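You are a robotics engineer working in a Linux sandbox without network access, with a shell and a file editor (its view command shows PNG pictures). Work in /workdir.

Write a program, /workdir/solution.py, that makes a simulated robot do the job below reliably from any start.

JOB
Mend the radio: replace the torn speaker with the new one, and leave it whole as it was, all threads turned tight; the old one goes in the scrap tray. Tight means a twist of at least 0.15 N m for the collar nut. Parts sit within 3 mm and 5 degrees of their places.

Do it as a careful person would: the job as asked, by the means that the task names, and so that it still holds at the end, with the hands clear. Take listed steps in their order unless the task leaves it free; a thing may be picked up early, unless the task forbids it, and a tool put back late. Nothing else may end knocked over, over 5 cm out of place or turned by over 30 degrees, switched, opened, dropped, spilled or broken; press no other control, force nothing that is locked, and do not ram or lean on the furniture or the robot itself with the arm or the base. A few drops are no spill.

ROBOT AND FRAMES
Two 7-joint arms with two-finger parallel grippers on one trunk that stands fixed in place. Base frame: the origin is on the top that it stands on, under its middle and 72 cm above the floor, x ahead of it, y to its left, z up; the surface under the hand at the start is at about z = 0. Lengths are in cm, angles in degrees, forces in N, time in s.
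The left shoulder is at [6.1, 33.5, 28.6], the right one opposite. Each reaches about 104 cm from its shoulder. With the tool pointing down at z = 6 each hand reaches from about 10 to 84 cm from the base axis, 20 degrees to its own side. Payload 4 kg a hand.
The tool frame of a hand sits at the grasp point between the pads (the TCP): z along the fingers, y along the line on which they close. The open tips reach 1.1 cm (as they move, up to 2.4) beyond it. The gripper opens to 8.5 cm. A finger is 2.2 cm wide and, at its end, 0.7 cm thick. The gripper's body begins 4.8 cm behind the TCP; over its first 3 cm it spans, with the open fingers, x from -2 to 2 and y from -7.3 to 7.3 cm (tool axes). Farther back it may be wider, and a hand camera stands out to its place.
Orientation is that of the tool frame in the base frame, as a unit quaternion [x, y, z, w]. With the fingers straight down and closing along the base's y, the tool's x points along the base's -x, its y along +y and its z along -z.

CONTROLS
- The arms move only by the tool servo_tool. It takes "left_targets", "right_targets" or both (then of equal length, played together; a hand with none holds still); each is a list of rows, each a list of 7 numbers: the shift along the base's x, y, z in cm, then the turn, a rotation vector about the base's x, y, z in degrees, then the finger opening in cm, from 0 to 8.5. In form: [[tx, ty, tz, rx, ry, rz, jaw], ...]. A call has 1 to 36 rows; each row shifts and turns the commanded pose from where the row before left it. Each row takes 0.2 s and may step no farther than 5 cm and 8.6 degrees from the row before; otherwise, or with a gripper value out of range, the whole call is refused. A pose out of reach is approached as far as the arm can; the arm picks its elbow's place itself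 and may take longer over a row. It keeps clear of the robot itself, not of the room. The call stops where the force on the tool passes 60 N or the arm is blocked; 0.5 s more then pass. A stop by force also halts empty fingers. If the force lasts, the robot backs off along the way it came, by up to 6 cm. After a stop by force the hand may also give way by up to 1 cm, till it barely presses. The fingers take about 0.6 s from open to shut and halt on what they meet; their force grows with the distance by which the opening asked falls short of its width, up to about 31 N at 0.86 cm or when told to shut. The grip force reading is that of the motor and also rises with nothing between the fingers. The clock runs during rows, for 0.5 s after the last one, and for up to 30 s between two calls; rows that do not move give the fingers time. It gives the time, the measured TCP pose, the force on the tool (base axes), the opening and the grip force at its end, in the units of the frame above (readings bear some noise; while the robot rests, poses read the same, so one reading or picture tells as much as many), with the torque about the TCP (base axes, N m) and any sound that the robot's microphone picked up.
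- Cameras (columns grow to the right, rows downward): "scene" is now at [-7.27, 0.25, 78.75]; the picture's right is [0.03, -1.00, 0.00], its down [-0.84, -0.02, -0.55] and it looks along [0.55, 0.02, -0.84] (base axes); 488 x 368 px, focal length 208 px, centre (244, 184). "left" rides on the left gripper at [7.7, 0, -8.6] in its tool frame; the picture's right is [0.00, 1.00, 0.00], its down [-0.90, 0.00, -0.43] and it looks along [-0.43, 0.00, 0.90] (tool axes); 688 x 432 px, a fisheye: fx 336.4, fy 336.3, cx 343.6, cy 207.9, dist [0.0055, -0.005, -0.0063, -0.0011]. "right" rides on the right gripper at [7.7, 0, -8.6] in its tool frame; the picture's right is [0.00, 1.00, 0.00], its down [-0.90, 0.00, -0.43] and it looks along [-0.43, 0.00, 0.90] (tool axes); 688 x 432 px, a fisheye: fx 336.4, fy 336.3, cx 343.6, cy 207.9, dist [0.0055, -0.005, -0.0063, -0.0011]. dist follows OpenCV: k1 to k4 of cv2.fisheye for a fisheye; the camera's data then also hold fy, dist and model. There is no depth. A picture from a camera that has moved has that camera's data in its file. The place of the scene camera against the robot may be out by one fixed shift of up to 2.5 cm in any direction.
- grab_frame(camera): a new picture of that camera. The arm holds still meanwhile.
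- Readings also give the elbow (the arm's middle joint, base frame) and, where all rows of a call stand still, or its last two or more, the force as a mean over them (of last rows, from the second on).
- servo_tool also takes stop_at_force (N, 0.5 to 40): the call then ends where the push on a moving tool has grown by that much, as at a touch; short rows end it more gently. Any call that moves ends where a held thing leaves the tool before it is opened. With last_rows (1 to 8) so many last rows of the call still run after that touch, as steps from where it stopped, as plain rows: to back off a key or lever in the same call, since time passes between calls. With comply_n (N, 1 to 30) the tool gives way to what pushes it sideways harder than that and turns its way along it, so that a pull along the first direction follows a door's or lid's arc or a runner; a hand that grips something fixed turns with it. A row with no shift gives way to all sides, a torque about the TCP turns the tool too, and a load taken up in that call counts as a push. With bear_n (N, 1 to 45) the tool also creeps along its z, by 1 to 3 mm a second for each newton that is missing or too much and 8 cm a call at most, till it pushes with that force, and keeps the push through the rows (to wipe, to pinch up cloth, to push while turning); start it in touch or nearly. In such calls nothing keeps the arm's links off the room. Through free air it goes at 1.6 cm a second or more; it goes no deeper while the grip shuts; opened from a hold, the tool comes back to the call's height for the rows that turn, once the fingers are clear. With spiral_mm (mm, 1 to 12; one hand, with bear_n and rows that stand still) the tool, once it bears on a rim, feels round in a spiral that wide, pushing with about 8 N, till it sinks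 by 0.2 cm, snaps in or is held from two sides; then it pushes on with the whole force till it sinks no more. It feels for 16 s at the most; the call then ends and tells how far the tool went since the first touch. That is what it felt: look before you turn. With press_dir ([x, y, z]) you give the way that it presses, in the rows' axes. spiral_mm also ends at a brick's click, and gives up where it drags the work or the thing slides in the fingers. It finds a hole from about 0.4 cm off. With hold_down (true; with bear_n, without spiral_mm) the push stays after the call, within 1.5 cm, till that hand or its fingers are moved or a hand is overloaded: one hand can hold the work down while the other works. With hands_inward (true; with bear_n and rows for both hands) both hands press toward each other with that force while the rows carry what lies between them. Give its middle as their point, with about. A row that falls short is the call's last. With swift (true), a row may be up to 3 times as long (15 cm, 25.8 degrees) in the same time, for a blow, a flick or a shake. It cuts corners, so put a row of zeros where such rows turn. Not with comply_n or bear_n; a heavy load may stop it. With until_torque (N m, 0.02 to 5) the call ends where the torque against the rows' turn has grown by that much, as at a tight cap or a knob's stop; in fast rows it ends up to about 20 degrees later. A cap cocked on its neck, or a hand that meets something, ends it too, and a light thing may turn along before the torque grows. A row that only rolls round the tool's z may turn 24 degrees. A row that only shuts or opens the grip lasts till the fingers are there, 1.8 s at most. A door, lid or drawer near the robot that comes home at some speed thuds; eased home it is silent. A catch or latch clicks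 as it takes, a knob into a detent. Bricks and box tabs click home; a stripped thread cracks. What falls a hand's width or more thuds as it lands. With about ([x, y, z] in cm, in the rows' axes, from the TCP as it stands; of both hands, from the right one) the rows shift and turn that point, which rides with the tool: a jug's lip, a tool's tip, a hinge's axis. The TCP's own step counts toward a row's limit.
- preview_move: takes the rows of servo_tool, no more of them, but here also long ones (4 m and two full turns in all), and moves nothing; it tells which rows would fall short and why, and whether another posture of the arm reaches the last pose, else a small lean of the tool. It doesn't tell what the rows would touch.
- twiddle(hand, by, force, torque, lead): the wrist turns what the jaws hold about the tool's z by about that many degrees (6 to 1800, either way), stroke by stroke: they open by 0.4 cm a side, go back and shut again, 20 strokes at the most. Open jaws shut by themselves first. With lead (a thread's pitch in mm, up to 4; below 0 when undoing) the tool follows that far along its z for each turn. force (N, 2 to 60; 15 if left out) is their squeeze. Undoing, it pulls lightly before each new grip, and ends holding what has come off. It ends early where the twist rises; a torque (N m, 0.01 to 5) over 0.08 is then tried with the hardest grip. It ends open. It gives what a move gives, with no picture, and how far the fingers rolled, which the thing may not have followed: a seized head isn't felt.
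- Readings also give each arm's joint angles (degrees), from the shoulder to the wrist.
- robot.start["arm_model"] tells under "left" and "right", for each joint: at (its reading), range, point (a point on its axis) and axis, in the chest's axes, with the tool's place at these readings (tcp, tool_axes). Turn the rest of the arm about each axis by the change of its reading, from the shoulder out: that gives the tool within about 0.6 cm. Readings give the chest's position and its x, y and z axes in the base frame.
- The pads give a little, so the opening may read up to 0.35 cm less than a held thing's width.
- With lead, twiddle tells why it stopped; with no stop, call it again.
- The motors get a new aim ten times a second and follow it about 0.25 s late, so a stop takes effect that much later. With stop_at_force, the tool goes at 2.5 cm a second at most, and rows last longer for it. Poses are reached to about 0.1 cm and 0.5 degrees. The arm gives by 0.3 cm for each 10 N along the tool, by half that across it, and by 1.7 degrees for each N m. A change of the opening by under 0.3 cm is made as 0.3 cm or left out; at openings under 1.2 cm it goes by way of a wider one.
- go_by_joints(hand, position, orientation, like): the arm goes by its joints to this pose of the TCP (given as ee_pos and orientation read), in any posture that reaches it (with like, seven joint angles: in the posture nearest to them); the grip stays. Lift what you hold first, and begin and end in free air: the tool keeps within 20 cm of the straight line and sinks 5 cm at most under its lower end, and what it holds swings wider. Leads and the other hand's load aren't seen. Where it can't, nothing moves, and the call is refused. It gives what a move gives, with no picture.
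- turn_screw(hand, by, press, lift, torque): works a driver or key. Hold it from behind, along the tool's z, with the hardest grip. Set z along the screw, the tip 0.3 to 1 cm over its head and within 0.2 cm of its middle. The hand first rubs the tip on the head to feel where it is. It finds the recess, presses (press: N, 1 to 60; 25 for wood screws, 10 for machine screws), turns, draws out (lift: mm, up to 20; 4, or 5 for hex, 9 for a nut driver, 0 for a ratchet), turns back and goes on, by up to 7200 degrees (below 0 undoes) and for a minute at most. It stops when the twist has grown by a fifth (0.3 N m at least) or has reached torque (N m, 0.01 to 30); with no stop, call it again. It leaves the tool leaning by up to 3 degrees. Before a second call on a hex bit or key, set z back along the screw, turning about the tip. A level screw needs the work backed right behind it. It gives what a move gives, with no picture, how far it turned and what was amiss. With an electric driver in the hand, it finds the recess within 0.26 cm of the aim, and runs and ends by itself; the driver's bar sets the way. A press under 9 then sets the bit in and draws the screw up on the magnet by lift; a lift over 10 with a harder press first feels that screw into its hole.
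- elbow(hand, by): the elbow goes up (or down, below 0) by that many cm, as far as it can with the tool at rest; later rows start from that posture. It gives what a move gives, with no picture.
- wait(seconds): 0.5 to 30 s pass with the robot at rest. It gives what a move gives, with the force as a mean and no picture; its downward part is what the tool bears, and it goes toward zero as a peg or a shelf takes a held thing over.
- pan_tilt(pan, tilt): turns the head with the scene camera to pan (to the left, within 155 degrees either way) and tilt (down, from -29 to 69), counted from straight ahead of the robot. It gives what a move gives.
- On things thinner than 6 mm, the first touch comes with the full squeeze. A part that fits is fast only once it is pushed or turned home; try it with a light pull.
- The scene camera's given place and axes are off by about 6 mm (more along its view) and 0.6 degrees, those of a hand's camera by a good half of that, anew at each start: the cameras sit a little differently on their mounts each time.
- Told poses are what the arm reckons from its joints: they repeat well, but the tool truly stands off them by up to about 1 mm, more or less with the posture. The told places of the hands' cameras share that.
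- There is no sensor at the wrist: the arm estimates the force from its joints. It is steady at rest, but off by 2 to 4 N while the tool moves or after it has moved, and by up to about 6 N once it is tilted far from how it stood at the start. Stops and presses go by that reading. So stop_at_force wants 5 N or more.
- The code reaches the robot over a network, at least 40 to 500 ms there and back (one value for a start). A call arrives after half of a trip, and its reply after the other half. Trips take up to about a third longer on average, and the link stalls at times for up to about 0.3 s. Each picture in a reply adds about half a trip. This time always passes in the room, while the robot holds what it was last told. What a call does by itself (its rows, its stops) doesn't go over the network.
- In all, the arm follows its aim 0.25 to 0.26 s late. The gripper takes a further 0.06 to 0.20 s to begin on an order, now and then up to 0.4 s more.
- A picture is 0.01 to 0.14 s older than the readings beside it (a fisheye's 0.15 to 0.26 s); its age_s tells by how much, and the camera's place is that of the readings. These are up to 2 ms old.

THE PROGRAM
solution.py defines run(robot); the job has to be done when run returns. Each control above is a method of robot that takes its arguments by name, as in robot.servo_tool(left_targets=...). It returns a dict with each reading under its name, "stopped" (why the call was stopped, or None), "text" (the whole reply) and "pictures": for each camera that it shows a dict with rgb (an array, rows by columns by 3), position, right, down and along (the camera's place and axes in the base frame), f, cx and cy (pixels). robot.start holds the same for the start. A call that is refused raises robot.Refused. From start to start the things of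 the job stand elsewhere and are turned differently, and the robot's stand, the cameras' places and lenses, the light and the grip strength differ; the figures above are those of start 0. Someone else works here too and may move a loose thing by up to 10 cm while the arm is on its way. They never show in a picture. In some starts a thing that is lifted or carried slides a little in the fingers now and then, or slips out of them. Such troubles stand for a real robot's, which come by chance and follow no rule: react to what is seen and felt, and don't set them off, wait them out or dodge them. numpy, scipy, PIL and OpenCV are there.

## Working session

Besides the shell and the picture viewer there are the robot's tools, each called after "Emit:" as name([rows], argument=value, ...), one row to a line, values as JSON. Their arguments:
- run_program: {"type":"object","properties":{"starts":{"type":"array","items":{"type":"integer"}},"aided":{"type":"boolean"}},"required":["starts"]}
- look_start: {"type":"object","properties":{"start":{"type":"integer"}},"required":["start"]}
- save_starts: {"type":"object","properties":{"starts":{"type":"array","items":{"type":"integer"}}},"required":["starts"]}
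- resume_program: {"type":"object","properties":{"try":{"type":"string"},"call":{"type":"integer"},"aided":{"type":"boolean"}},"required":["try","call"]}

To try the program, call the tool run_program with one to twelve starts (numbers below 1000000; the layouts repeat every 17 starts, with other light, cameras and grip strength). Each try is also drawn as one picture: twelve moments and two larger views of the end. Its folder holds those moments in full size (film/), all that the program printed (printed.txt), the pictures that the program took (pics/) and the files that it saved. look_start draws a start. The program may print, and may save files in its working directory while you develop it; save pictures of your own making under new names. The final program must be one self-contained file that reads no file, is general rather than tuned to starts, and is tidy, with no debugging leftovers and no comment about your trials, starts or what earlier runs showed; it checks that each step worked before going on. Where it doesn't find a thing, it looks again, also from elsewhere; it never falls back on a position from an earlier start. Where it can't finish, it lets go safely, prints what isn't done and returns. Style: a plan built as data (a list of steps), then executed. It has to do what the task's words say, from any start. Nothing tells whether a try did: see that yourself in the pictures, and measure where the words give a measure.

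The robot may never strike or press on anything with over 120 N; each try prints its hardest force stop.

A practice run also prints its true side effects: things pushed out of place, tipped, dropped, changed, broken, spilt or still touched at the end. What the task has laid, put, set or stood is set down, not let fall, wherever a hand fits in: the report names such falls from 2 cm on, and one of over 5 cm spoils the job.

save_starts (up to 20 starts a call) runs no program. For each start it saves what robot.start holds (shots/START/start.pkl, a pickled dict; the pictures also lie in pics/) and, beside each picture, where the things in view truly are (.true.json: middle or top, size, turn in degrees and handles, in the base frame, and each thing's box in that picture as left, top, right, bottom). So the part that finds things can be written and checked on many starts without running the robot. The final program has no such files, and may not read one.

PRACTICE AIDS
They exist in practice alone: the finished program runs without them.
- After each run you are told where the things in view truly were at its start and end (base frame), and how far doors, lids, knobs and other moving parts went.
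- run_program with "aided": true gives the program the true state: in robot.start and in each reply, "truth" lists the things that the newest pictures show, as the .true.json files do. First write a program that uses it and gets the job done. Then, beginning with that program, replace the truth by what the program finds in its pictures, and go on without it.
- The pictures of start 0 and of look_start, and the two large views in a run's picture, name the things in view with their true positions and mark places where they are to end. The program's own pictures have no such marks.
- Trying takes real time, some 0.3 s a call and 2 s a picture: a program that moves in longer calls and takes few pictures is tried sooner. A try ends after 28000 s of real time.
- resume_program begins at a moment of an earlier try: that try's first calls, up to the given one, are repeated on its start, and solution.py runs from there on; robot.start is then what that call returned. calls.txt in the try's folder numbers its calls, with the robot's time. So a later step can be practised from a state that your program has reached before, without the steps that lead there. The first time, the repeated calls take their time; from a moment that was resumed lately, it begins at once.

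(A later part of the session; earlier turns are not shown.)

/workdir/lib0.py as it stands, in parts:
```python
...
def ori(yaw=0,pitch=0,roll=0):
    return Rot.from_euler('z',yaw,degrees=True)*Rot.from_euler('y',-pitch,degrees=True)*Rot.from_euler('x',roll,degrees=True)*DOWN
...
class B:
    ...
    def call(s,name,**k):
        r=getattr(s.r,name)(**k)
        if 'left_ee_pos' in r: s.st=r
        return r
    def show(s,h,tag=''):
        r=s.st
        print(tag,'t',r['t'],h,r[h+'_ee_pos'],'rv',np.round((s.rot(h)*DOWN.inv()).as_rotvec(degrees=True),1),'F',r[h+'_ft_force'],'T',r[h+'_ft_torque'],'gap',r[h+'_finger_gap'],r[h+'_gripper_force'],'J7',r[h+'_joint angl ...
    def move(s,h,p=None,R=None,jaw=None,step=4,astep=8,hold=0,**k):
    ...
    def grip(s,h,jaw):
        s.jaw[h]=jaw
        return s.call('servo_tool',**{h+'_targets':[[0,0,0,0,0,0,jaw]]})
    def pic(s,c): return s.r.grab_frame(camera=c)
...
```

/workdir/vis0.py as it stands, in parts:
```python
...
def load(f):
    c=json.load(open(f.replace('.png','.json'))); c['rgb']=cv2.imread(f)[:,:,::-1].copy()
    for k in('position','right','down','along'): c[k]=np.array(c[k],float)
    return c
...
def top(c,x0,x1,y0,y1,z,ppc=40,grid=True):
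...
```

View /workdir/m1.png

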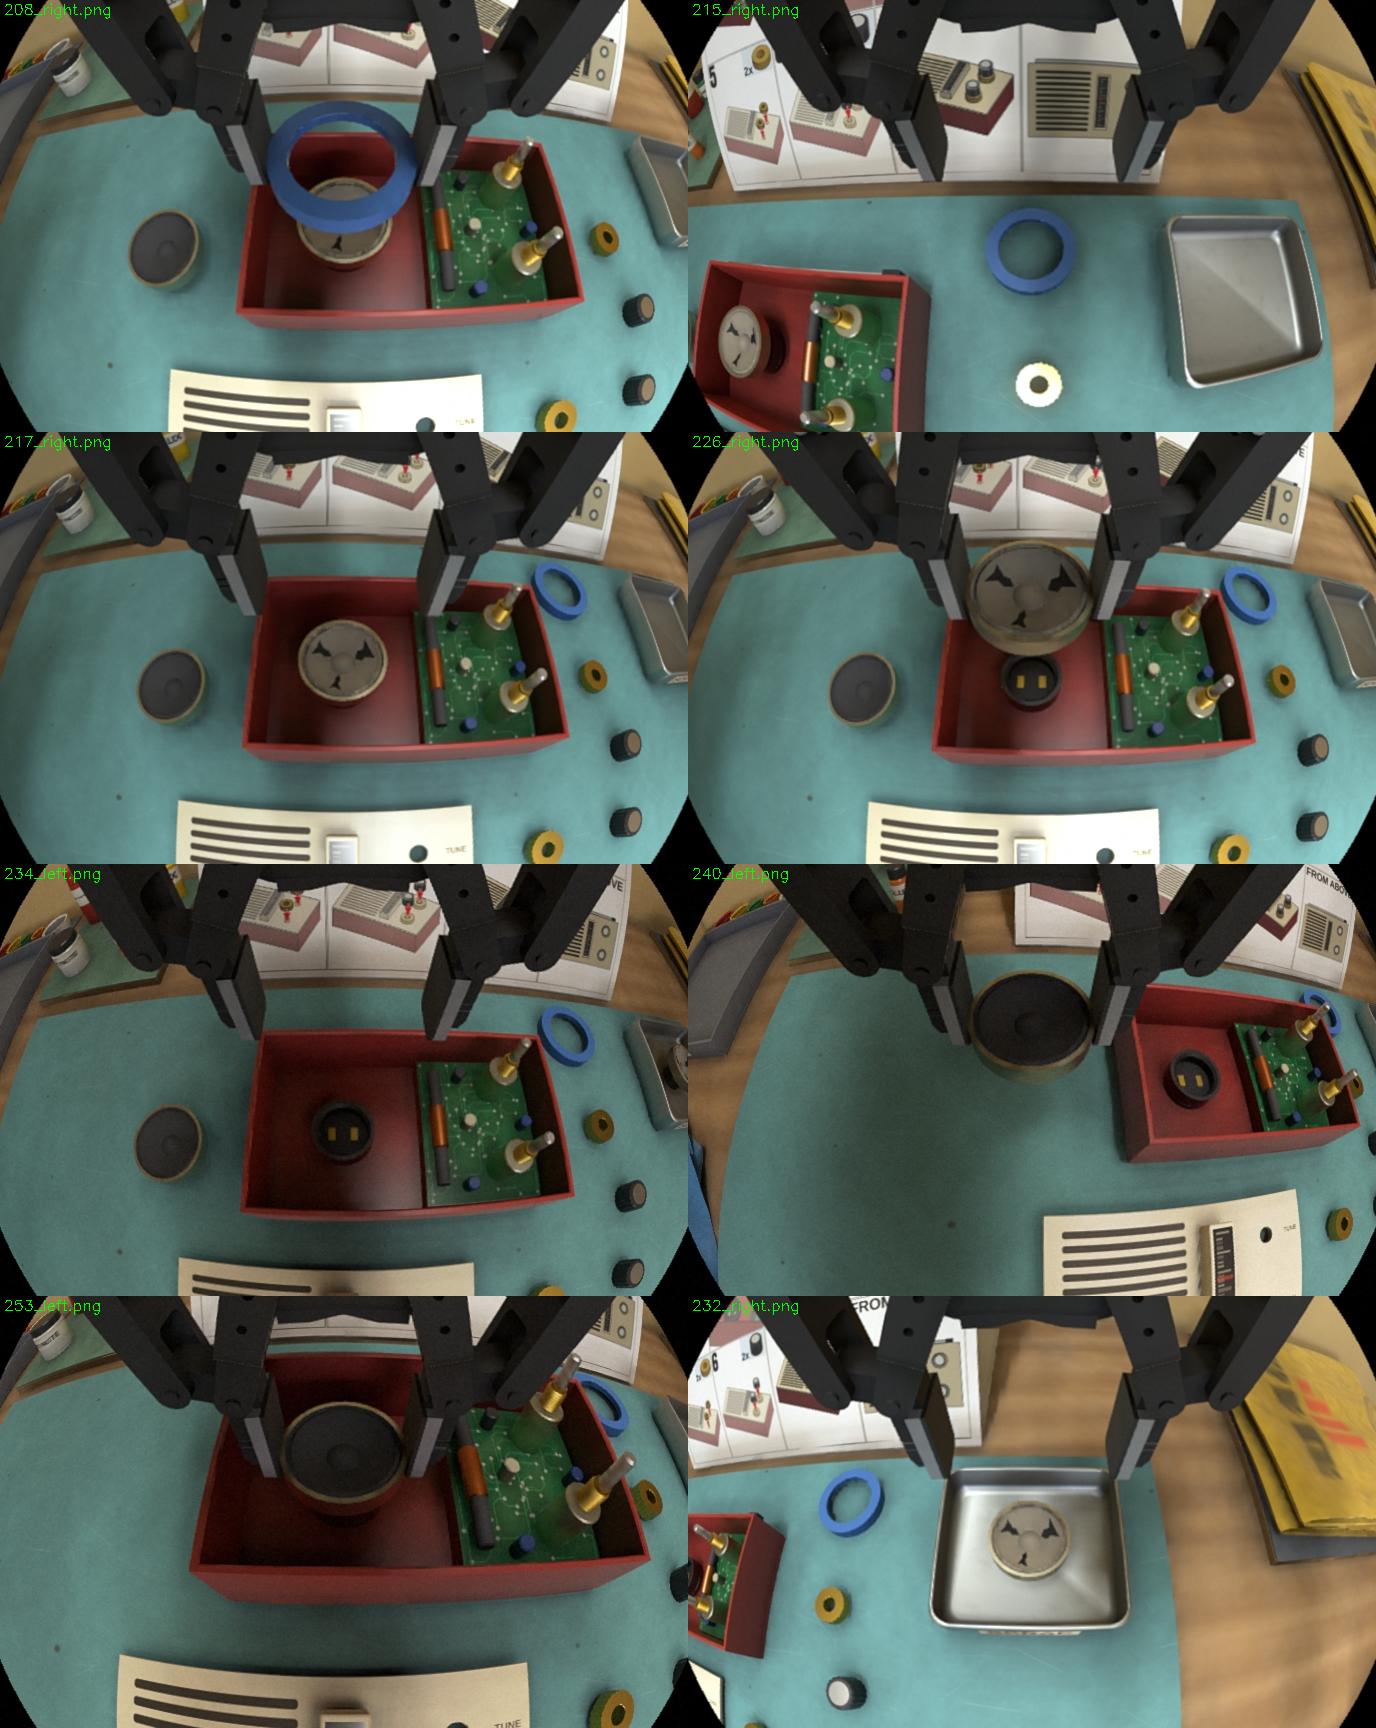

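View /workdir/m2.png

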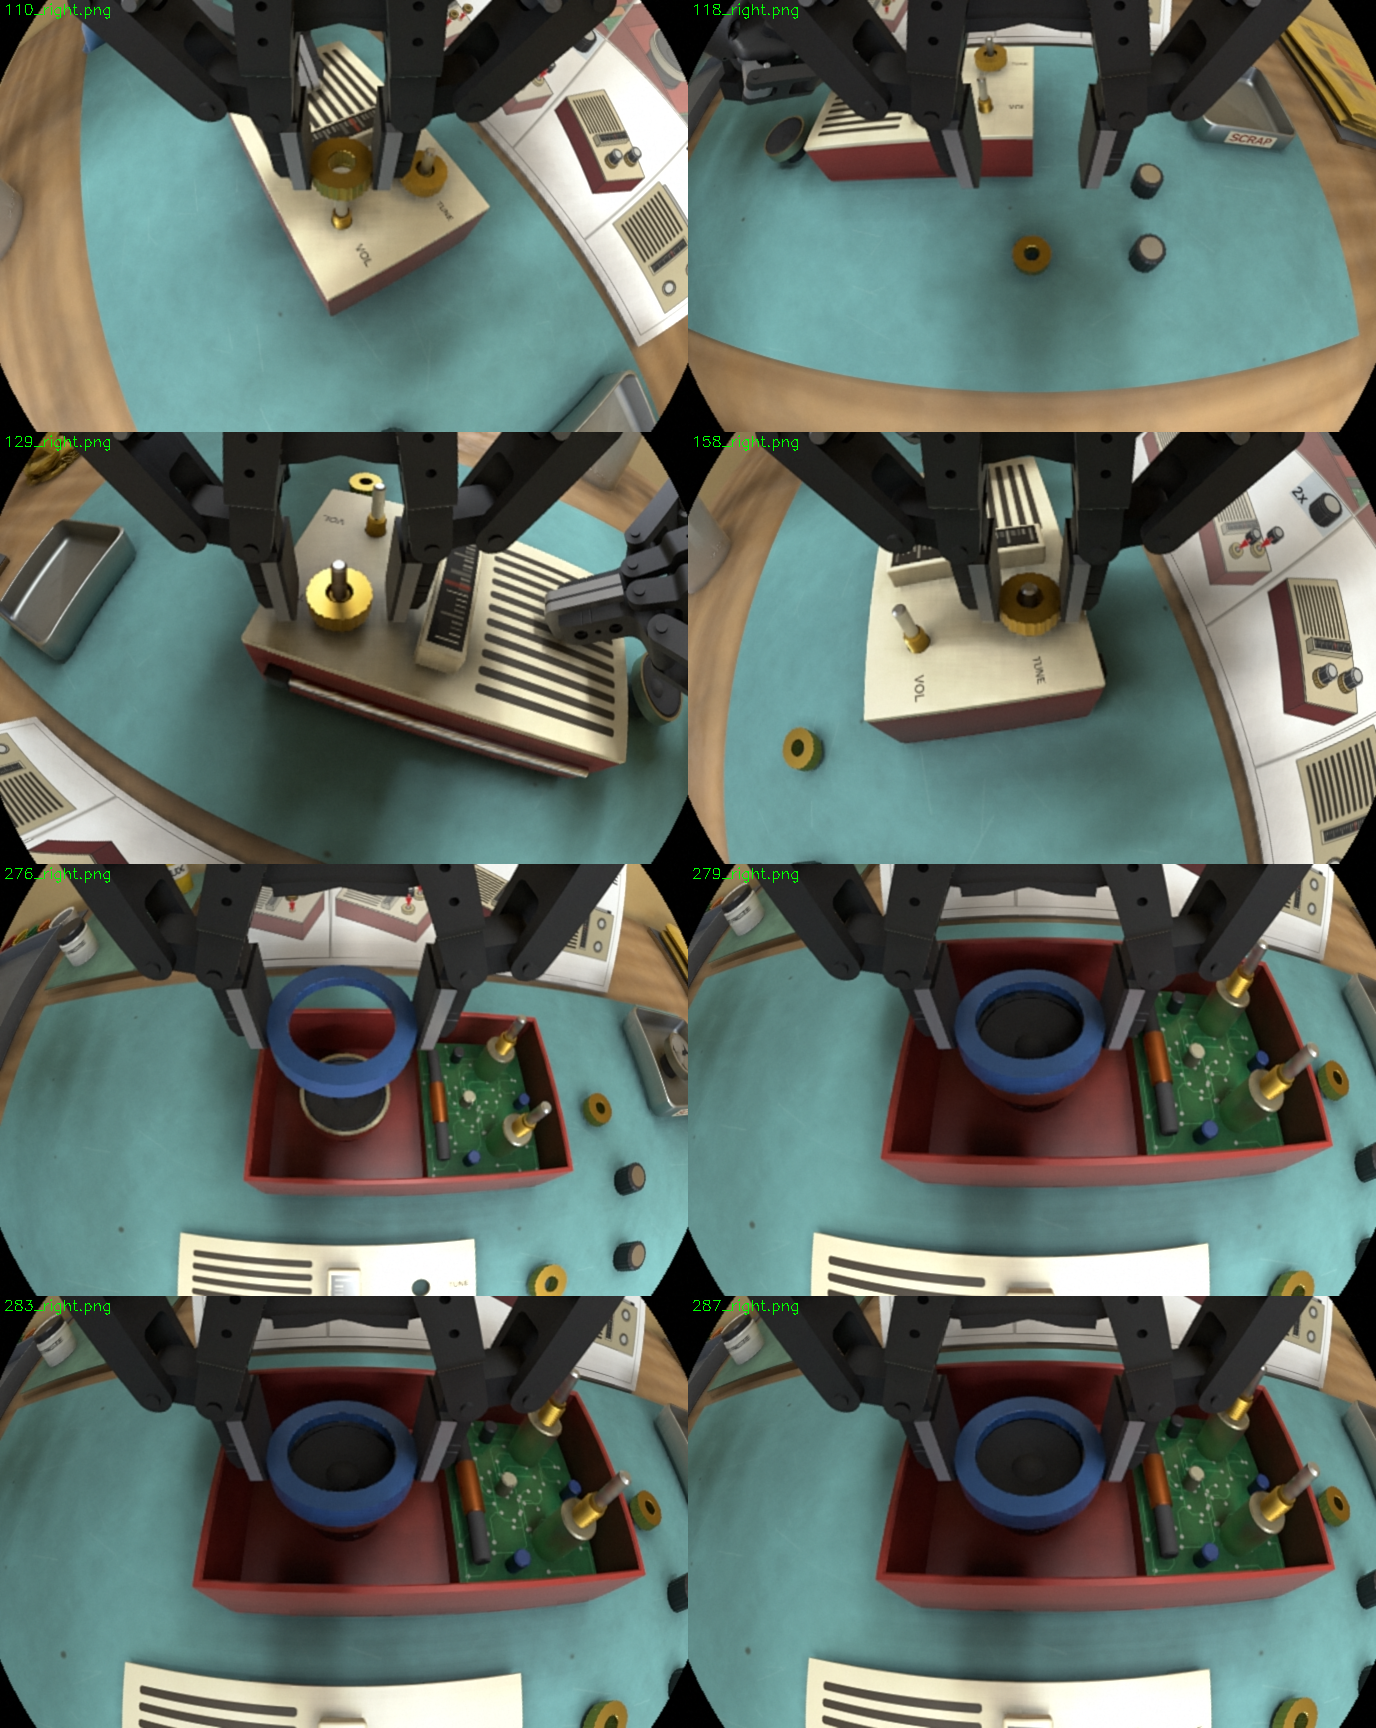

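```bash
cd /workdir && cat e10.py e11.py; grep -v "^     " runs/014_start0/printed.txt | cut -c1-220 | head -40; echo; grep -v "^     " runs/015_start0/printed.txt | cut -c1-260 | head -30; ls runs/015_start0
```

```text
def run(robot):
    b=B(robot); b.jaw['left']=0; b.jaw['right']=3.6
    L,R='left','right'; h=R
    Rh=ori(-90,40); zt=Rh.apply([0,0,1]); tip=np.array([42.1,21.5,6.2])
    b.move(R,[30,8,14])
    b.move(L,tip-2.4*zt+[0,0,1.2],Rh)
    b.call('servo_tool',left_targets=[[0]*7]*2,bear_n=20,press_dir=[0,0,-1],hold_down=True); b.show(L,'hold')
    p=[30,8]
    for k in range(4):
        b.move(h,[*p,3.8],jaw=3.8); b.grip(h,0); b.show(h,'nut'); b.move(h,[*p,14]); b.show(h,'lift'); print(b.st['stopped']); r=b.look(h,('nut',))
        if b.st['right_finger_gap']>2: break
        p=[t['centre'][:2] for t in r['truth'] if 'nut' in t['name'] and t['centre'][0]<36][0]
        b.move(h,[*p,6],jaw=3.8)
    c=np.array([39.55,11.4,0])
    b.move(h,c+[0,0,14],ori(0))
    if b.st['right_finger_gap']<2: return
    for dx in (0.4,0.25,0.12,0):
        b.move(h,c+[dx,0,12.2]); b.move(h,c+[dx,0,8.8],step=0.4,stop_at_force=7); b.show(h,f'dx {dx}'); b.look(h,('nut',))
        if b.pos(h)[2]<9.5: break
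        b.move(h,b.pos(h)+[0,0,0.5])
    b.move(h,c+[0,0,b.pos(h)[2]],ori(75)); b.show(h); b.look(h,('nut',))
    b.call('servo_tool',right_targets=[[0,0,0,0,0,-24,0]]*10,bear_n=6); b.show(h,'first'); b.look(h,('nut',))
    b.call('servo_tool',right_targets=[[0,0,0.2,0,0,0,0]]*2); b.show(h,'pull')
    b.call('servo_tool',right_targets=[[0,0,-0.4,0,0,0,0]]); 
    for i in range(12):
        b.call('servo_tool',right_targets=[[0,0,0,0,0,0,3.5]]+[[0,0,0,0,0,24,3.5]]*10)
        b.move(h,c+[0,0,max(8.85,9.4-0.067*(i+1))],jaw=3.5)
        b.call('servo_tool',right_targets=[[0,0,0,0,0,0,0]]+[[0,0,-0.1/15,0,0,-24,0]]*10,until_torque=0.2); b.show(h,f'turn {i}')
        if i>=6 or b.st['stopped']: b.look(h,('nut',))
        if b.st['stopped']: break
def run(robot):
    b=B(robot); b.jaw['left']=0; b.jaw['right']=0
    L,R='left','right'; h=R
    for i in range(10):
        b.call('servo_tool',right_targets=[[0,0,0,0,0,-4,0]]); b.show(h,'step'); b.look(h,('nut',))
    b.call('servo_tool',right_targets=[[0,0,0,0,0,-10,0]]*9); b.show(h,'more'); b.look(h,('nut',))
    r=b.call('twiddle',hand=h,by=60,lead=1,torque=0.25); b.show(h,'tw'); b.look(h,('nut',))
    b.move(h,[39.5,11.4,14],ori(0),jaw=3.8); 
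    b.move(h,[30,0,14]); b.move(h,[30,0,4.1]); b.grip(h,0); b.show(h,'knob'); b.move(h,[30,0,14]); 
    if b.st['right_finger_gap']<2: return
    c=np.array([39.55,11.4,0])
    b.move(h,c+[0,0,14]); b.look(h,('knob',))
    for dx in (0.4,0.25,0.12,0):
        b.move(h,c+[dx,0,12.3]); b.move(h,c+[dx,0,10.2],step=0.3,stop_at_force=7); b.show(h,f'dx {dx}'); b.look(h,('knob',))
        if b.pos(h)[2]<11.3: break
        b.move(h,b.pos(h)+[0,0,0.5])
    for f in (8,14,20):
        b.call('servo_tool',right_targets=[[0]*7]*3,bear_n=f); b.show(h,f'press {f}'); b.look(h,('knob',))
step t 741.2 right [39.54, 11.43, 8.88] rv [-0.2  0.2 56.5] F [1.0, 0.1, -0.4] T [0.07, 0.04, -0.04] gap 2.56 31.2 J7 140.4 stop  
step t 742.2 right [39.54, 11.43, 8.88] rv [-0.2  0.2 52.4] F [0.4, -0.3, -1.0] T [0.11, -0.05, -0.07] gap 2.56 30.5 J7 136.6 stop  
step t 743.2 right [39.54, 11.43, 8.88] rv [-0.2  0.2 48.3] F [-0.6, 0.7, -1.4] T [-0.09, -0.14, -0.09] gap 2.56 31.4 J7 132.7 stop  
step t 744.2 right [39.55, 11.42, 8.87] rv [-0.2  0.2 44.2] F [0.4, 0.9, -0.1] T [-0.06, 0.11, -0.11] gap 2.56 31.0 J7 128.8 stop  
step t 745.1 right [39.55, 11.42, 8.87] rv [-0.2  0.2 40.3] F [0.1, 1.3, -0.6] T [-0.12, 0.02, -0.16] gap 2.56 30.8 J7 125.1 stop  
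step t 746.1 right [39.55, 11.42, 8.87] rv [-0.2  0.2 36.4] F [-0.5, 0.0, -0.2] T [-0.08, 0.02, -0.11] gap 2.56 30.8 J7 121.4 stop  
step t 747.1 right [39.55, 11.41, 8.87] rv [-0.1  0.1 32.5] F [1.0, 1.2, -1.4] T [-0.1, 0.25, -0.07] gap 2.56 30.6 J7 117.4 stop  
step t 748.0 right [39.56, 11.41, 8.87] rv [-0.1  0.1 28.4] F [-1.0, 1.0, -1.1] T [-0.07, -0.03, -0.09] gap 2.56 30.9 J7 113.4 stop  
step t 749.0 right [39.56, 11.41, 8.87] rv [-0.1  0.1 24.1] F [-0.5, -0.7, 0.4] T [0.06, -0.02, -0.07] gap 2.56 30.8 J7 109.5 stop  
step t 750.0 right [39.56, 11.4, 8.87] rv [-0.1  0.2 20. ] F [0.5, 0.7, -0.2] T [0.02, 0.0, -0.09] gap 2.56 31.1 J7 105.8 stop  
more t 752.7 right [39.54, 11.33, 8.82] rv [  0.    0.2 -70. ] F [-0.1, -1.1, -1.0] T [-0.04, 0.25, 0.08] gap 2.56 30.7 J7 21.5 stop  
tw t 759.0 right [39.53, 11.38, 8.86] rv [   0.3    0.3 -129.8] F [1.0, 0.9, -0.8] T [-0.03, 0.12, -0.05] gap 3.84 0.1 J7 -24.9 stop  {'fingers rolled': 60.0, 'strokes': 1}
knob t 766.9 right [29.98, 0.03, 4.07] rv [ 0.  -0.3  0.1] F [0.4, 0.7, -0.7] T [0.03, 0.12, -0.13] gap 2.28 30.4 J7 70.1 stop  
dx 0.4 t 772.0 right [39.95, 11.34, 11.78] rv [-0.1 -0.3  0.1] F [0.3, 1.5, 0.6] T [-0.14, 0.04, 0.04] gap 2.28 31.0 J7 92.3 stop stopped in row 4 (right hand): the force on the tool changed 
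dx 0.25 t 775.5 right [39.78, 11.38, 11.77] rv [-0.1 -0.3  0.1] F [0.5, 1.1, -1.1] T [-0.03, 0.14, 0.05] gap 2.28 30.9 J7 92.2 stop stopped in row 5 (right hand): the force on the tool changed 
dx 0.12 t 779.0 right [39.65, 11.37, 11.68] rv [ 0.  -0.3  0.1] F [-0.2, 0.6, -1.1] T [0.04, 0.01, -0.01] gap 2.28 31.4 J7 92.0 stop stopped in row 5 (right hand): the force on the tool changed 
dx 0 t 782.4 right [39.55, 11.39, 11.55] rv [-0.1 -0.2  0.1] F [-0.9, 0.8, -0.9] T [-0.02, -0.09, 0.01] gap 2.28 31.1 J7 92.0 stop stopped in row 5 (right hand): the force on the tool changed 
press 8 t 784.7 right [39.55, 11.44, 11.58] rv [-0.1 -0.3  0.1] F [-1.8, -1.8, 8.8] T [-0.1, -0.02, 0.09] gap 2.28 30.7 J7 92.0 stop  
press 14 t 786.1 right [39.53, 11.44, 11.57] rv [-0.1 -0.5  0.1] F [-2.6, -3.4, 14.0] T [-0.16, 0.02, 0.07] gap 2.28 31.6 J7 92.0 stop  
press 20 t 787.5 right [39.61, 11.43, 11.47] rv [-0.1 -0.6  0.1] F [-2.4, -4.8, 18.4] T [-0.27, 0.09, 0.12] gap 2.28 30.6 J7 91.9 stop  

step t 765.3 right [39.49, 11.37, 8.85] rv [-0.2 -0.1 52.2] F [-0.8, 0.2, -0.6] T [0.05, -0.04, -0.02] gap 2.56 30.7 J7 137.7 stop  
step t 766.7 right [39.49, 11.38, 8.85] rv [-0.2  0.  34.3] F [0.4, -0.6, -1.0] T [0.33, 0.14, -0.1] gap 2.56 31.0 J7 125.0 stop  
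step t 768.1 right [39.5, 11.39, 8.84] rv [-0.1  0.3 16.7] F [0.4, 0.3, -0.9] T [-0.1, 0.05, 0.31] gap 2.56 30.4 J7 113.8 stop  
step t 769.5 right [39.5, 11.42, 8.79] rv [-0.3  0.1 -1.6] F [0.6, 2.1, -0.2] T [-0.15, 0.03, 0.08] gap 2.59 30.9 J7 102.8 stop  
step t 770.8 right [39.49, 11.43, 8.79] rv [  0.    0.3 -19.3] F [0.0, 1.6, -0.8] T [0.13, -0.09, 0.25] gap 2.56 31.0 J7 93.7 stop  
step t 772.2 right [39.54, 11.42, 8.8] rv [ -0.1   0.4 -37.8] F [1.2, 0.9, -0.4] T [0.05, 0.16, -0.04] gap 2.56 31.1 J7 84.2 stop  
step t 773.6 right [39.55, 11.4, 8.82] rv [ -0.4   0.2 -55.5] F [0.6, 1.4, -0.2] T [-0.02, 0.12, 0.02] gap 2.59 30.6 J7 75.2 stop  
step t 775.0 right [39.55, 11.4, 8.84] rv [ -0.1   0.5 -73.5] F [0.9, -0.4, -1.0] T [0.35, 0.15, 0.05] gap 2.52 31.6 J7 66.3 stop  
step t 776.4 right [39.53, 11.35, 8.85] rv [  0.1   0.3 -91.6] F [0.3, -0.4, -0.4] T [-0.11, 0.08, 0.08] gap 2.59 30.5 J7 56.6 stop  
step t 777.8 right [39.54, 11.39, 8.88] rv [   0.     0.7 -109.1] F [0.3, 0.7, -0.1] T [0.13, 0.19, 0.22] gap 2.56 31.0 J7 47.1 stop  
step t 779.1 right [39.48, 11.29, 8.89] rv [-1.000e-01  3.000e-01 -1.276e+02] F [-1.4, -2.1, 0.0] T [0.23, 0.26, -0.15] gap 2.56 31.0 J7 34.9 stop  
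step t 780.5 right [39.52, 11.4, 8.92] rv [   0.5    0.5 -145.4] F [0.9, -0.1, 0.9] T [0.17, 0.24, 0.19] gap 2.59 30.9 J7 22.5 stop  
tw t 786.8 right [39.55, 11.38, 8.88] rv [ -0.   -0.5 154.3] F [-0.7, 0.8, 0.3] T [-0.07, 0.0, -0.09] gap 3.89 0.1 J7 -42.6 stop  {'fingers rolled': 60.0, 'strokes': 1}
knob t 797.1 right [29.99, -0.06, 4.08] rv [-0.1 -0.2 -0.5] F [-0.2, 0.9, -0.8] T [0.07, 0.03, -0.06] gap 2.28 30.5 J7 137.3 stop  
spiral t 805.7 right [39.49, 11.39, 10.39] rv [ 0.   0.2 -0.2] F [-0.6, 1.3, 0.5] T [0.07, -0.02, 0.04] gap 2.23 31.0 J7 134.4 stop stopped in row 2 (right hand): it sank and bears again, or i {'the right tool went since the first touch': [-0.11, -0.14, -1.34]
calls.txt
film
film.png
pics
printed.txt
solution.py
```

```bash
cd /workdir && cut -c1-150 runs/015_start0/printed.txt | grep -v "44.[567], 11" | head -30; echo; cut -c1-170 runs/005_start0/printed.txt | grep -v "44.[567], 11" | head -40; cat e4.py
```

```text
step t 765.3 right [39.49, 11.37, 8.85] rv [-0.2 -0.1 52.2] F [-0.8, 0.2, -0.6] T [0.05, -0.04, -0.02] gap 2.56 30.7 J7 137.7 stop  
      collar nut [39.5, 11.4, 6.8] [2.6, 2.6, 1.2] yaw -19.0 tilt 0 [6.2, 7.4] 
step t 766.7 right [39.49, 11.38, 8.85] rv [-0.2  0.  34.3] F [0.4, -0.6, -1.0] T [0.33, 0.14, -0.1] gap 2.56 31.0 J7 125.0 stop  
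      collar nut [39.5, 11.4, 6.8] [2.6, 2.6, 1.2] yaw -37.0 tilt 0 [6.2, 7.4] 
step t 768.1 right [39.5, 11.39, 8.84] rv [-0.1  0.3 16.7] F [0.4, 0.3, -0.9] T [-0.1, 0.05, 0.31] gap 2.56 30.4 J7 113.8 stop  
      collar nut [39.5, 11.4, 6.8] [2.6, 2.6, 1.2] yaw -54.0 tilt 0 [6.2, 7.4] 
step t 769.5 right [39.5, 11.42, 8.79] rv [-0.3  0.1 -1.6] F [0.6, 2.1, -0.2] T [-0.15, 0.03, 0.08] gap 2.59 30.9 J7 102.8 stop  
      collar nut [39.5, 11.4, 6.8] [2.6, 2.6, 1.2] yaw -57.0 tilt 0 [6.2, 7.4] 
step t 770.8 right [39.49, 11.43, 8.79] rv [  0.    0.3 -19.3] F [0.0, 1.6, -0.8] T [0.13, -0.09, 0.25] gap 2.56 31.0 J7 93.7 stop  
      collar nut [39.5, 11.4, 6.8] [2.6, 2.6, 1.2] yaw -59.0 tilt 0 [6.2, 7.4] 
step t 772.2 right [39.54, 11.42, 8.8] rv [ -0.1   0.4 -37.8] F [1.2, 0.9, -0.4] T [0.05, 0.16, -0.04] gap 2.56 31.1 J7 84.2 stop  
      collar nut [39.5, 11.4, 6.8] [2.6, 2.6, 1.2] yaw -59.0 tilt 0 [6.2, 7.4] 
step t 773.6 right [39.55, 11.4, 8.82] rv [ -0.4   0.2 -55.5] F [0.6, 1.4, -0.2] T [-0.02, 0.12, 0.02] gap 2.59 30.6 J7 75.2 stop  
      collar nut [39.5, 11.4, 6.8] [2.6, 2.6, 1.2] yaw -60.0 tilt 0 [6.2, 7.4] 
step t 775.0 right [39.55, 11.4, 8.84] rv [ -0.1   0.5 -73.5] F [0.9, -0.4, -1.0] T [0.35, 0.15, 0.05] gap 2.52 31.6 J7 66.3 stop  
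      collar nut [39.5, 11.4, 6.8] [2.6, 2.6, 1.2] yaw -60.0 tilt 0 [6.2, 7.4] 
step t 776.4 right [39.53, 11.35, 8.85] rv [  0.1   0.3 -91.6] F [0.3, -0.4, -0.4] T [-0.11, 0.08, 0.08] gap 2.59 30.5 J7 56.6 stop  
      collar nut [39.5, 11.4, 6.8] [2.6, 2.6, 1.2] yaw -60.0 tilt 0 [6.2, 7.4] 
step t 777.8 right [39.54, 11.39, 8.88] rv [   0.     0.7 -109.1] F [0.3, 0.7, -0.1] T [0.13, 0.19, 0.22] gap 2.56 31.0 J7 47.1 stop  
      collar nut [39.5, 11.4, 6.8] [2.6, 2.6, 1.2] yaw -60.0 tilt 0 [6.2, 7.4] 
step t 779.1 right [39.48, 11.29, 8.89] rv [-1.000e-01  3.000e-01 -1.276e+02] F [-1.4, -2.1, 0.0] T [0.23, 0.26, -0.15] gap 2.56 31.0 J7 34.9 stop  
      collar nut [39.5, 11.4, 6.8] [2.6, 2.6, 1.2] yaw -60.0 tilt 0 [6.2, 7.4] 
step t 780.5 right [39.52, 11.4, 8.92] rv [   0.5    0.5 -145.4] F [0.9, -0.1, 0.9] T [0.17, 0.24, 0.19] gap 2.59 30.9 J7 22.5 stop  
      collar nut [39.5, 11.4, 6.8] [2.6, 2.6, 1.2] yaw -61.0 tilt 0 [6.2, 7.4] 
tw t 786.8 right [39.55, 11.38, 8.88] rv [ -0.   -0.5 154.3] F [-0.7, 0.8, 0.3] T [-0.07, 0.0, -0.09] gap 3.89 0.1 J7 -42.6 stop  {'fingers rolled': 6
      collar nut [39.5, 11.4, 6.8] [2.6, 2.6, 1.2] yaw -61.0 tilt 0 [6.2, 7.4] 
knob t 797.1 right [29.99, -0.06, 4.08] rv [-0.1 -0.2 -0.5] F [-0.2, 0.9, -0.8] T [0.07, 0.03, -0.06] gap 2.28 30.5 J7 137.3 stop  
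spiral t 805.7 right [39.49, 11.39, 10.39] rv [ 0.   0.2 -0.2] F [-0.6, 1.3, 0.5] T [0.07, -0.02, 0.04] gap 2.23 31.0 J7 134.4 stop stopped in row 2 (
      radio knob [39.5, 11.4, 8.5] [2.3, 2.3, 1.9] yaw -75.0 tilt 0 [7.6, 9.5] 
      radio knob [36.0, -1.0, 2.1] [2.3, 2.3, 1.9] yaw -90.0 tilt 0 [1.2, 3.1] 

 t 59.2 right [39.53, 11.35, 8.9] rv [ 0.  -0.2 -0.1] F [-0.5, -0.3, -0.4] T [0.13, -0.13, -0.06] gap 3.6 0.1 J7 109.4 stop  
      collar nut [39.5, 11.3, 6.8] [2.6, 2.6, 1.2] yaw -90.0 tilt 0 [6.2, 7.4] 
tw t 86.6 right [39.6, 11.43, 9.05] rv [ 0.4 -0.5 59.1] F [-0.2, 1.5, -1.4] T [-0.08, -0.13, -0.07] gap 3.92 0.0 J7 158.5 stop  {'fingers rolled': -180.0, 'strokes': 3}
      collar nut [39.5, 11.3, 6.8] [2.6, 2.6, 1.2] yaw 74.0 tilt 0 [6.2, 7.4] 
tw t 117.2 right [39.54, 11.27, 9.15] rv [ 0.5 -0.4 59.1] F [0.3, 0.2, -0.6] T [0.13, 0.0, -0.13] gap 3.84 0.1 J7 157.6 stop  {'fingers rolled': -180.0, 'strokes': 3}
      collar nut [39.5, 11.3, 6.9] [2.6, 2.6, 1.2] yaw -106.0 tilt 0 [6.3, 7.5] 
tw t 147.4 right [39.52, 11.24, 9.14] rv [ 0.5 -0.1 59. ] F [0.0, 0.0, 0.5] T [0.05, 0.01, -0.06] gap 3.84 0.1 J7 156.9 stop  {'fingers rolled': -180.0, 'strokes': 3}
      collar nut [39.5, 11.3, 6.9] [2.6, 2.6, 1.2] yaw 74.0 tilt 0 [6.3, 7.5] 
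tw t 177.7 right [39.56, 11.29, 9.25] rv [ 0.4  0.4 58.7] F [0.5, 0.3, -0.3] T [0.07, 0.05, -0.07] gap 3.84 0.1 J7 156.5 stop  {'fingers rolled': -180.0, 'strokes': 3}
      collar nut [39.5, 11.3, 7.0] [2.6, 2.6, 1.2] yaw -106.0 tilt 0 [6.4, 7.6] 
tw t 208.0 right [39.53, 11.26, 9.25] rv [ 0.2  0.1 58.7] F [0.4, 0.7, -1.0] T [-0.01, 0.01, -0.01] gap 3.84 0.0 J7 155.9 stop  {'fingers rolled': -180.0, 'strokes': 3}
      collar nut [39.5, 11.3, 7.0] [2.6, 2.6, 1.2] yaw 74.0 tilt 0 [6.4, 7.6] 
tw t 237.7 right [39.51, 11.26, 9.36] rv [ 0.2 -0.2 58.6] F [0.6, 0.4, -0.9] T [0.07, 0.11, -0.05] gap 3.84 0.0 J7 155.2 stop  {'fingers rolled': -180.0, 'strokes': 3}
      collar nut [39.5, 11.3, 7.1] [2.6, 2.6, 1.2] yaw -107.0 tilt 0 [6.5, 7.7] 
tw t 267.7 right [39.51, 11.26, 9.38] rv [ 0.5 -0.2 58.6] F [0.3, -0.3, -1.4] T [0.22, 0.05, -0.08] gap 3.84 0.1 J7 155.1 stop  {'fingers rolled': -180.0, 'strokes': 3}
      collar nut [39.5, 11.3, 7.1] [2.6, 2.6, 1.2] yaw 73.0 tilt 0 [6.5, 7.7] 
tw t 297.7 right [39.53, 11.25, 9.5] rv [ 0.6  0.1 58.6] F [0.1, 0.1, -0.6] T [0.19, 0.05, -0.09] gap 3.84 0.0 J7 155.4 stop  {'fingers rolled': -180.0, 'strokes': 3}
      collar nut [39.5, 11.3, 7.2] [2.6, 2.6, 1.2] yaw -107.0 tilt 0 [6.6, 7.8] 
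t: 297.7
left_ee_pos: [42.16, 21.98, 8.68]
left_orientation: [0.665, 0.661, -0.244, 0.249]
left_ft_force: [0.5, -1.2, 28.8]
left_mean force: [0.49, -1.15, 28.83]
left_still pressing with: 30
left_ft_torque: [0.04, 0.18, 0.13]
left_finger_gap: 0.0
left_gripper_force: 20.7
left_joint angles: [-11.3, 38.4, 4.5, 121.3, -58.9, 51.5, -23.9]
left_elbow: [31.58, 38.59, 61.51]
right_ee_pos: [39.53, 11.25, 9.5]
right_orientation: [-0.489, 0.872, 0.005, -0.001]
right_ft_force: [0.1, 0.1, -0.6]
right_mean force: [0.13, 0.1, -0.61]
right_ft_torque: [0.19, 0.05, -0.09]
right_finger_gap: 3.84
right_gripper_force: 0.0
right_joint angles: [27.7, 55.5, -50.3, 78.8, 43.6, 65.7, 155.4]
right_elbow: [36.8, -17.69, 52.79]
chest position: [-0.01, -0.01, 28.57]
chest axes: [[1.0, 0.0, 0.0004], [0.0, 1.0, 0.0002], [-0.0004, -0.0002, 1.0]]
def run(robot):
    b=B(robot); b.jaw['left']=0; b.jaw['right']=4
    L,R='left','right'; h=R
    b.move(h,[39.5,11.3,13],ori(),jaw=3.6)
    b.move(h,[39.5,11.3,8.9],ori(),step=1,stop_at_force=10); b.show(h)
    b.look(h,('nut',))
    for i in range(8):
        r=b.call('twiddle',hand=h,by=-180,lead=-1.5,force=25); b.show(h,'tw')
        b.look(h,('nut',))
        if b.st['right_finger_gap']<2.7: break
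    print(r['text'])
    b.move(h,b.pos(h)*[1,1,0]+[0,0,14],step=0.5,jaw=0); b.show(h); b.look(h,('nut','case'))
```

```bash
cd /workdir && mkdir -p dev && cat > dev/geo.py <<'E'
import sys; sys.path.insert(0,'/workdir')
import numpy as np, cv2
from vis0 import *
from scipy.spatial.transform import Rotation as Rot
from scipy.optimize import least_squares
from scipy.ndimage import map_coordinates
def cam(c,m):
    A=np.array([c['right'],c['down'],c['along']])
    d=dict(c); d['position']=c['position']+m[:3]@A
    B=Rot.from_rotvec(np.radians(m[3:6])).as_matrix()@A
    d['right'],d['down'],d['along']=B
    return d
if __name__=='__main__':
    c=load('runs/009_start0/pics/172_right.png')
    cv2.imwrite('m1.png',top(c,35,49,6,28,6.2,60))
    c=load('runs/009_start0/pics/190_right.png')
    cv2.imwrite('m2.png',top(c,35,49,6,28,5.8,60))
E
python3 dev/geo.py
```

```text
(no output)
```

View /workdir/m1.png

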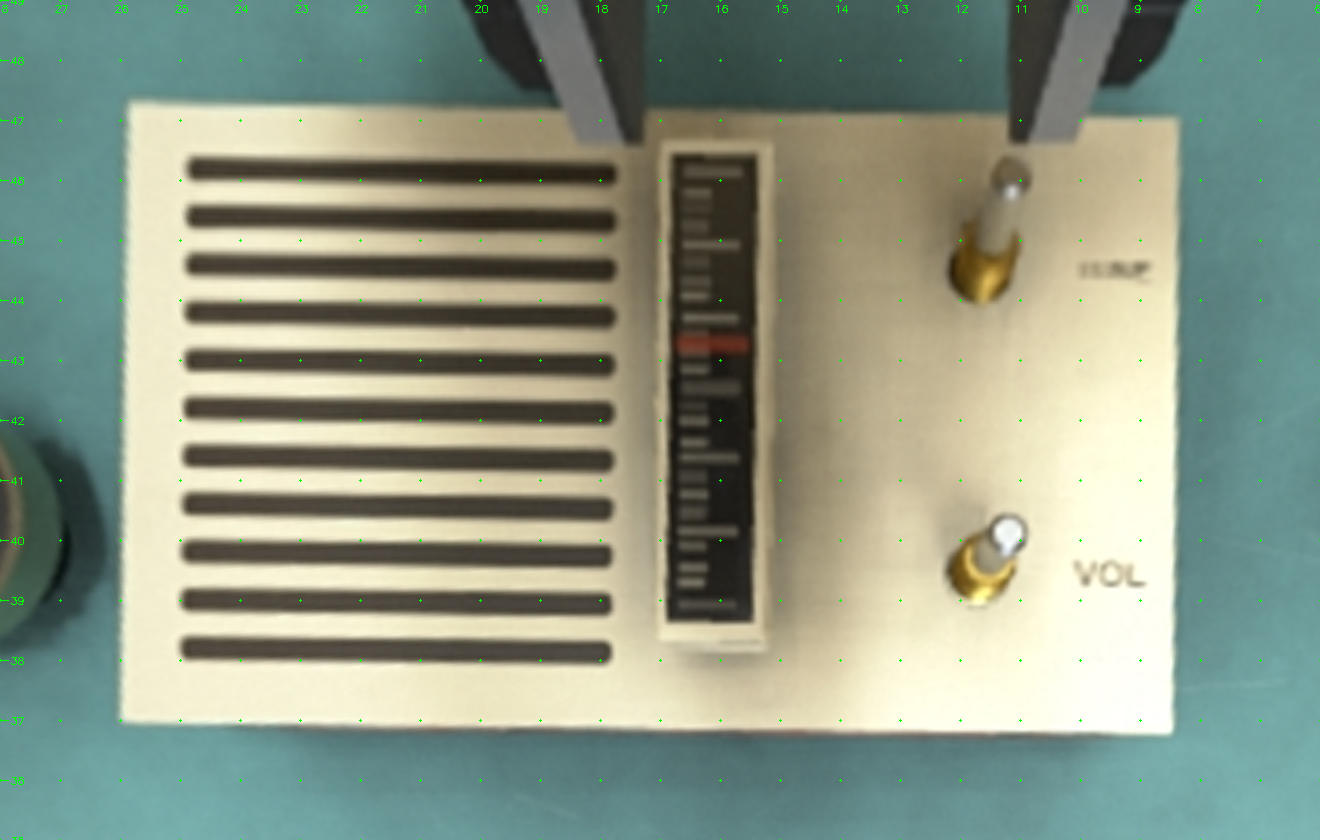

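```bash
cd /workdir && python3 - <<'E'
import pickle,numpy as np
for s in range(17):
    d=pickle.load(open(f'shots/{s}/start.pkl','rb'))
    print(s,d['left_ee_pos'],d['left_joint angles'],'|',d['right_ee_pos'],d['right_joint angles'],d['head pan, tilt'], d['pictures']['left']['f'],d['pictures']['right']['f'])
print(d.keys())
for h in ('left','right'): print([j['range'] for j in d['arm_model'][h]['joints']] if 'joints' in d['arm_model'][h] else d['arm_model'][h])
print(d['text'])
E
```

```text
0 [45.63, 43.93, 30.29] [8.4, 15.6, 31.8, 90.9, -8.4, 75.9, -155.5] | [53.58, -9.16, 28.59] [11.1, 34.9, -29.8, 66.3, 16.6, 82.8, 141.6] [1.6, 56.7] 336.4 336.4
1 [44.32, 44.37, 35.64] [-0.3, 11.9, 21.1, 84.5, -4.3, 84.4, -158.6] | [37.56, -1.66, 36.37] [46.8, 18.0, 3.1, 74.3, -1.0, 87.7, 136.2] [5.7, 61.6] 336.4 336.4
2 [47.81, 40.61, 31.87] [32.5, 23.7, 64.3, 86.7, -21.4, 83.0, -147.5] | [37.59, 0.1, 27.89] [45.6, 21.8, -0.7, 84.5, 0.1, 73.7, 133.5] [19.1, 45.5] 336.4 336.4
3 [42.47, 33.93, 34.24] [120.7, -42.4, 73.1, 93.5, 40.8, 98.6, 134.4] | [45.28, -8.07, 28.2] [17.1, 24.5, -23.1, 82.0, 9.7, 75.4, 139.2] [-2.0, 47.9] 336.4 336.4
4 [44.03, 44.64, 36.2] [29.2, 16.9, 63.9, 84.9, -15.4, 87.4, -145.6] | [37.6, -0.12, 37.6] [47.4, 19.6, 2.1, 69.7, -0.7, 90.6, 134.6] [6.4, 54.1] 336.4 336.4
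5 [41.91, 34.63, 31.17] [-59.6, 31.1, -88.6, 95.9, 31.3, 84.2, 147.7] | [37.55, -2.15, 32.96] [41.5, 18.2, -3.9, 80.4, 1.2, 81.5, 134.6] [7.9, 55.4] 336.4 336.4
6 [47.31, 41.18, 36.59] [10.2, 15.3, 29.8, 79.3, -7.6, 87.3, -161.0] | [37.56, -2.58, 36.44] [43.5, 17.2, -0.4, 75.4, 0.1, 87.4, 136.1] [3.3, 57.5] 336.4 336.4
7 [41.41, 35.2, 28.98] [-128.9, -44.7, -73.6, 99.9, -42.6, 94.2, -122.4] | [37.63, -0.75, 31.46] [45.0, 19.9, -0.7, 80.7, 0.3, 79.4, 134.3] [22.1, 48.9] 336.4 336.4
8 [41.96, 34.5, 34.11] [-59.0, 34.0, -94.9, 91.4, 33.9, 91.6, 144.0] | [45.22, -8.21, 35.7] [21.1, 22.0, -17.4, 70.9, 6.4, 88.0, 142.4] [10.3, 55.8] 336.4 336.4
9 [40.86, 41.95, 37.35] [35.2, 8.1, 58.7, 89.0, -6.9, 86.7, -156.4] | [45.28, -7.6, 36.72] [20.9, 22.7, -19.3, 68.2, 7.3, 90.2, 141.4] [13.6, 56.0] 336.4 336.4
10 [40.05, 36.76, 33.7] [112.5, -41.9, 70.1, 97.7, 39.3, 97.2, 137.4] | [45.54, -6.39, 28.06] [20.3, 25.9, -21.3, 79.9, 9.4, 75.9, 138.1] [-1.7, 51.1] 336.4 336.4
11 [47.95, 40.45, 34.41] [32.7, 23.1, 65.1, 82.7, -20.9, 87.2, -148.4] | [45.32, -7.65, 32.62] [20.6, 23.1, -18.8, 75.2, 7.3, 82.9, 141.1] [1.4, 61.8] 336.4 336.4
12 [43.72, 40.03, 26.67] [114.5, -47.1, 80.7, 101.3, 46.3, 89.0, 140.8] | [37.3, -5.09, 30.56] [33.4, 16.3, -10.9, 87.9, 3.1, 76.1, 135.3] [16.3, 63.6] 336.4 336.4
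13 [43.69, 45.05, 35.14] [9.7, 12.0, 34.9, 86.6, -6.7, 83.3, -154.6] | [37.5, -2.74, 33.21] [40.7, 17.5, -4.2, 80.9, 1.2, 81.6, 135.2] [7.4, 54.8] 336.4 336.4
14 [42.7, 46.05, 36.07] [27.7, 15.2, 63.0, 86.5, -13.5, 86.4, -144.7] | [37.65, -2.07, 27.26] [41.9, 20.1, -3.3, 88.3, 1.4, 71.5, 134.6] [8.4, 55.2] 336.4 336.4
15 [51.46, 39.28, 26.96] [23.9, 27.0, 49.5, 86.8, -21.0, 75.8, -152.4] | [37.45, -3.69, 37.48] [43.8, 15.9, 1.4, 75.2, -0.4, 88.8, 137.5] [16.8, 53.8] 336.4 336.4
16 [54.14, 49.61, 26.74] [9.3, 34.8, 51.2, 76.4, -26.8, 81.1, -139.3] | [37.28, -5.03, 35.08] [34.3, 15.3, -10.0, 80.8, 2.6, 84.3, 135.8] [19.2, 62.8] 336.4 336.4
dict_keys(['stopped', 'text', 't', 'left_ee_pos', 'left_orientation', 'left_ft_force', 'left_ft_torque', 'left_finger_gap', 'left_gripper_force', 'left_joint angles', 'left_elbow', 'right_ee_pos', 'right_orientation', 'right_ft_force', 'right_ft_torque', 'right_finger_gap', 'right_gripper_force', 'right_joint angles', 'right_elbow', 'chest position', 'chest axes', 'head pan, tilt', 'pictures', 'arm_model'])
{'at': [9.27, 34.82, 51.17, 76.38, -26.78, 81.11, -139.27], 'range': [[-175.0, 175.0], [-126.0, 126.0], [-175.0, 175.0], [2.0, 145.0], [-175.0, 175.0], [-117.0, 117.0], [-175.0, 175.0]], 'point': [[6.0, 33.0, -12.83], [6.09, 33.53, 0.0], [18.04, 32.22, 17.28], [30.24, 29.83, 34.26], [46.17, 42.81, 30.76], [54.11, 49.63, 29.12], [54.13, 49.61, 12.38]], 'axis': [[0.0, 0.0, -1.0], [0.1611, 0.9869, 0.0], [0.5635, -0.092, 0.821], [-0.5302, 0.7218, 0.4448], [0.7484, 0.645, -0.1545], [-0.6529, 0.7575, -0.0005], [0.0003, -0.0004, -1.0]], 'slides': [False, False, False, False, False, False, False], 'tcp': [54.13, 49.61, -1.83], 'tool_axes': [[-1.0, -0.0006, -0.0003], [-0.0006, 1.0, -0.0004], [0.0003, -0.0004, -1.0]]}
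{'at': [34.28, 15.26, -9.96, 80.79, 2.57, 84.28, 135.78], 'range': [[-175.0, 175.0], [-126.0, 126.0], [-175.0, 175.0], [2.0, 145.0], [-175.0, 175.0], [-117.0, 117.0], [-175.0, 175.0]], 'point': [[6.0, -33.0, -12.83], [6.3, -33.44, 0.0], [11.24, -30.85, 20.3], [15.37, -27.28, 40.63], [29.8, -12.37, 38.54], [37.35, -5.02, 37.46], [37.3, -5.01, 20.72]], 'axis': [[0.0, 0.0, 1.0], [-0.5632, 0.8263, 0.0], [-0.2175, -0.1482, -0.9647], [-0.6926, 0.7198, 0.0455], [-0.7137, -0.6931, 0.1015], [-0.6966, 0.7174, 0.001], [0.0021, 0.0006, 1.0]], 'slides': [False, False, False, False, False, False, False], 'tcp': [37.28, -5.02, 6.51], 'tool_axes': [[-1.0, 0.001, 0.0021], [0.001, 1.0, -0.0006], [-0.0021, -0.0006, -1.0]]}
t: 0.0
left_ee_pos: [54.14, 49.61, 26.74]
left_orientation: [0.0, 1.0, 0.0, 0.0]
left_ft_force: [0.0, 0.0, 0.0]
left_ft_torque: [0.0, 0.0, 0.0]
left_finger_gap: 8.52
left_gripper_force: 0.1
left_joint angles: [9.3, 34.8, 51.2, 76.4, -26.8, 81.1, -139.3]
left_elbow: [30.19, 29.81, 62.8]
right_ee_pos: [37.28, -5.03, 35.08]
right_orientation: [0.001, 1.0, 0.0, -0.001]
right_ft_force: [0.0, 0.0, 0.0]
right_ft_torque: [0.0, 0.0, 0.0]
right_finger_gap: 8.52
right_gripper_force: 0.1
right_joint angles: [34.3, 15.3, -10.0, 80.8, 2.6, 84.3, 135.8]
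right_elbow: [15.4, -27.29, 69.22]
chest position: [0.01, -0.01, 28.57]
chest axes: [[1.0, 0.0, 0.0], [0.0, 1.0, 0.0], [0.0, 0.0, 1.0]]
head pan, tilt: [19.2, 62.8]
```

```bash
cd /workdir && cat > e13.py <<'E'
def run(robot):
    b=B(robot); L,R='left','right'
    def view(h,target,z,yaw,ahead=3.5,pitch=0):
        p=np.array([*target,z])+Rot.from_euler('z',yaw,degrees=True).apply([ahead,0,0])
        b.move(h,p,ori(yaw,pitch),hold=1); b.show(h,f'view {yaw}'); print('    J',b.st[h+'_joint angles']); b.pic(h)
    b.move(L,[42,40,33])
    try:
        b.call('go_by_joints',hand=L,position=[42,40,31],orientation=list(map(float,ori(-45).as_quat())),like=[0,15,15,90,-5,75,-115]); b.show(L,'joints'); print(b.st['left_joint angles'],b.st['text'][:200] if b.st['stopped'] else '')
    except robot.Refused as e: print('refused',e)
    b.move(R,[40,-15,27])
    view(L,(40,30),26,0)
    view(L,(42,19),17,-10); view(L,(42,19),17,-95); view(L,(42,19),15,-180); view(L,(42,19),24,-90)
    b.move(L,[42,42,25],ori(-60))
    view(R,(40,-5),26,0)
    view(R,(40,15),26,0)
    view(R,(42,19),17,30); view(R,(42,19),17,-60); view(R,(42,19),15,-150);  view(R,(42,19),14,0)
    b.move(R,[42,21,9.6],ori(0),jaw=0)
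    b.move(R,[42,21,7.8],step=0.15,stop_at_force=6); b.show(R,'touch')
    b.move(R,[42,21,16]); b.grip(R,0); b.show(R,'shut')
E
cat lib0.py e13.py > solution.py
```

```text
(no output)
```

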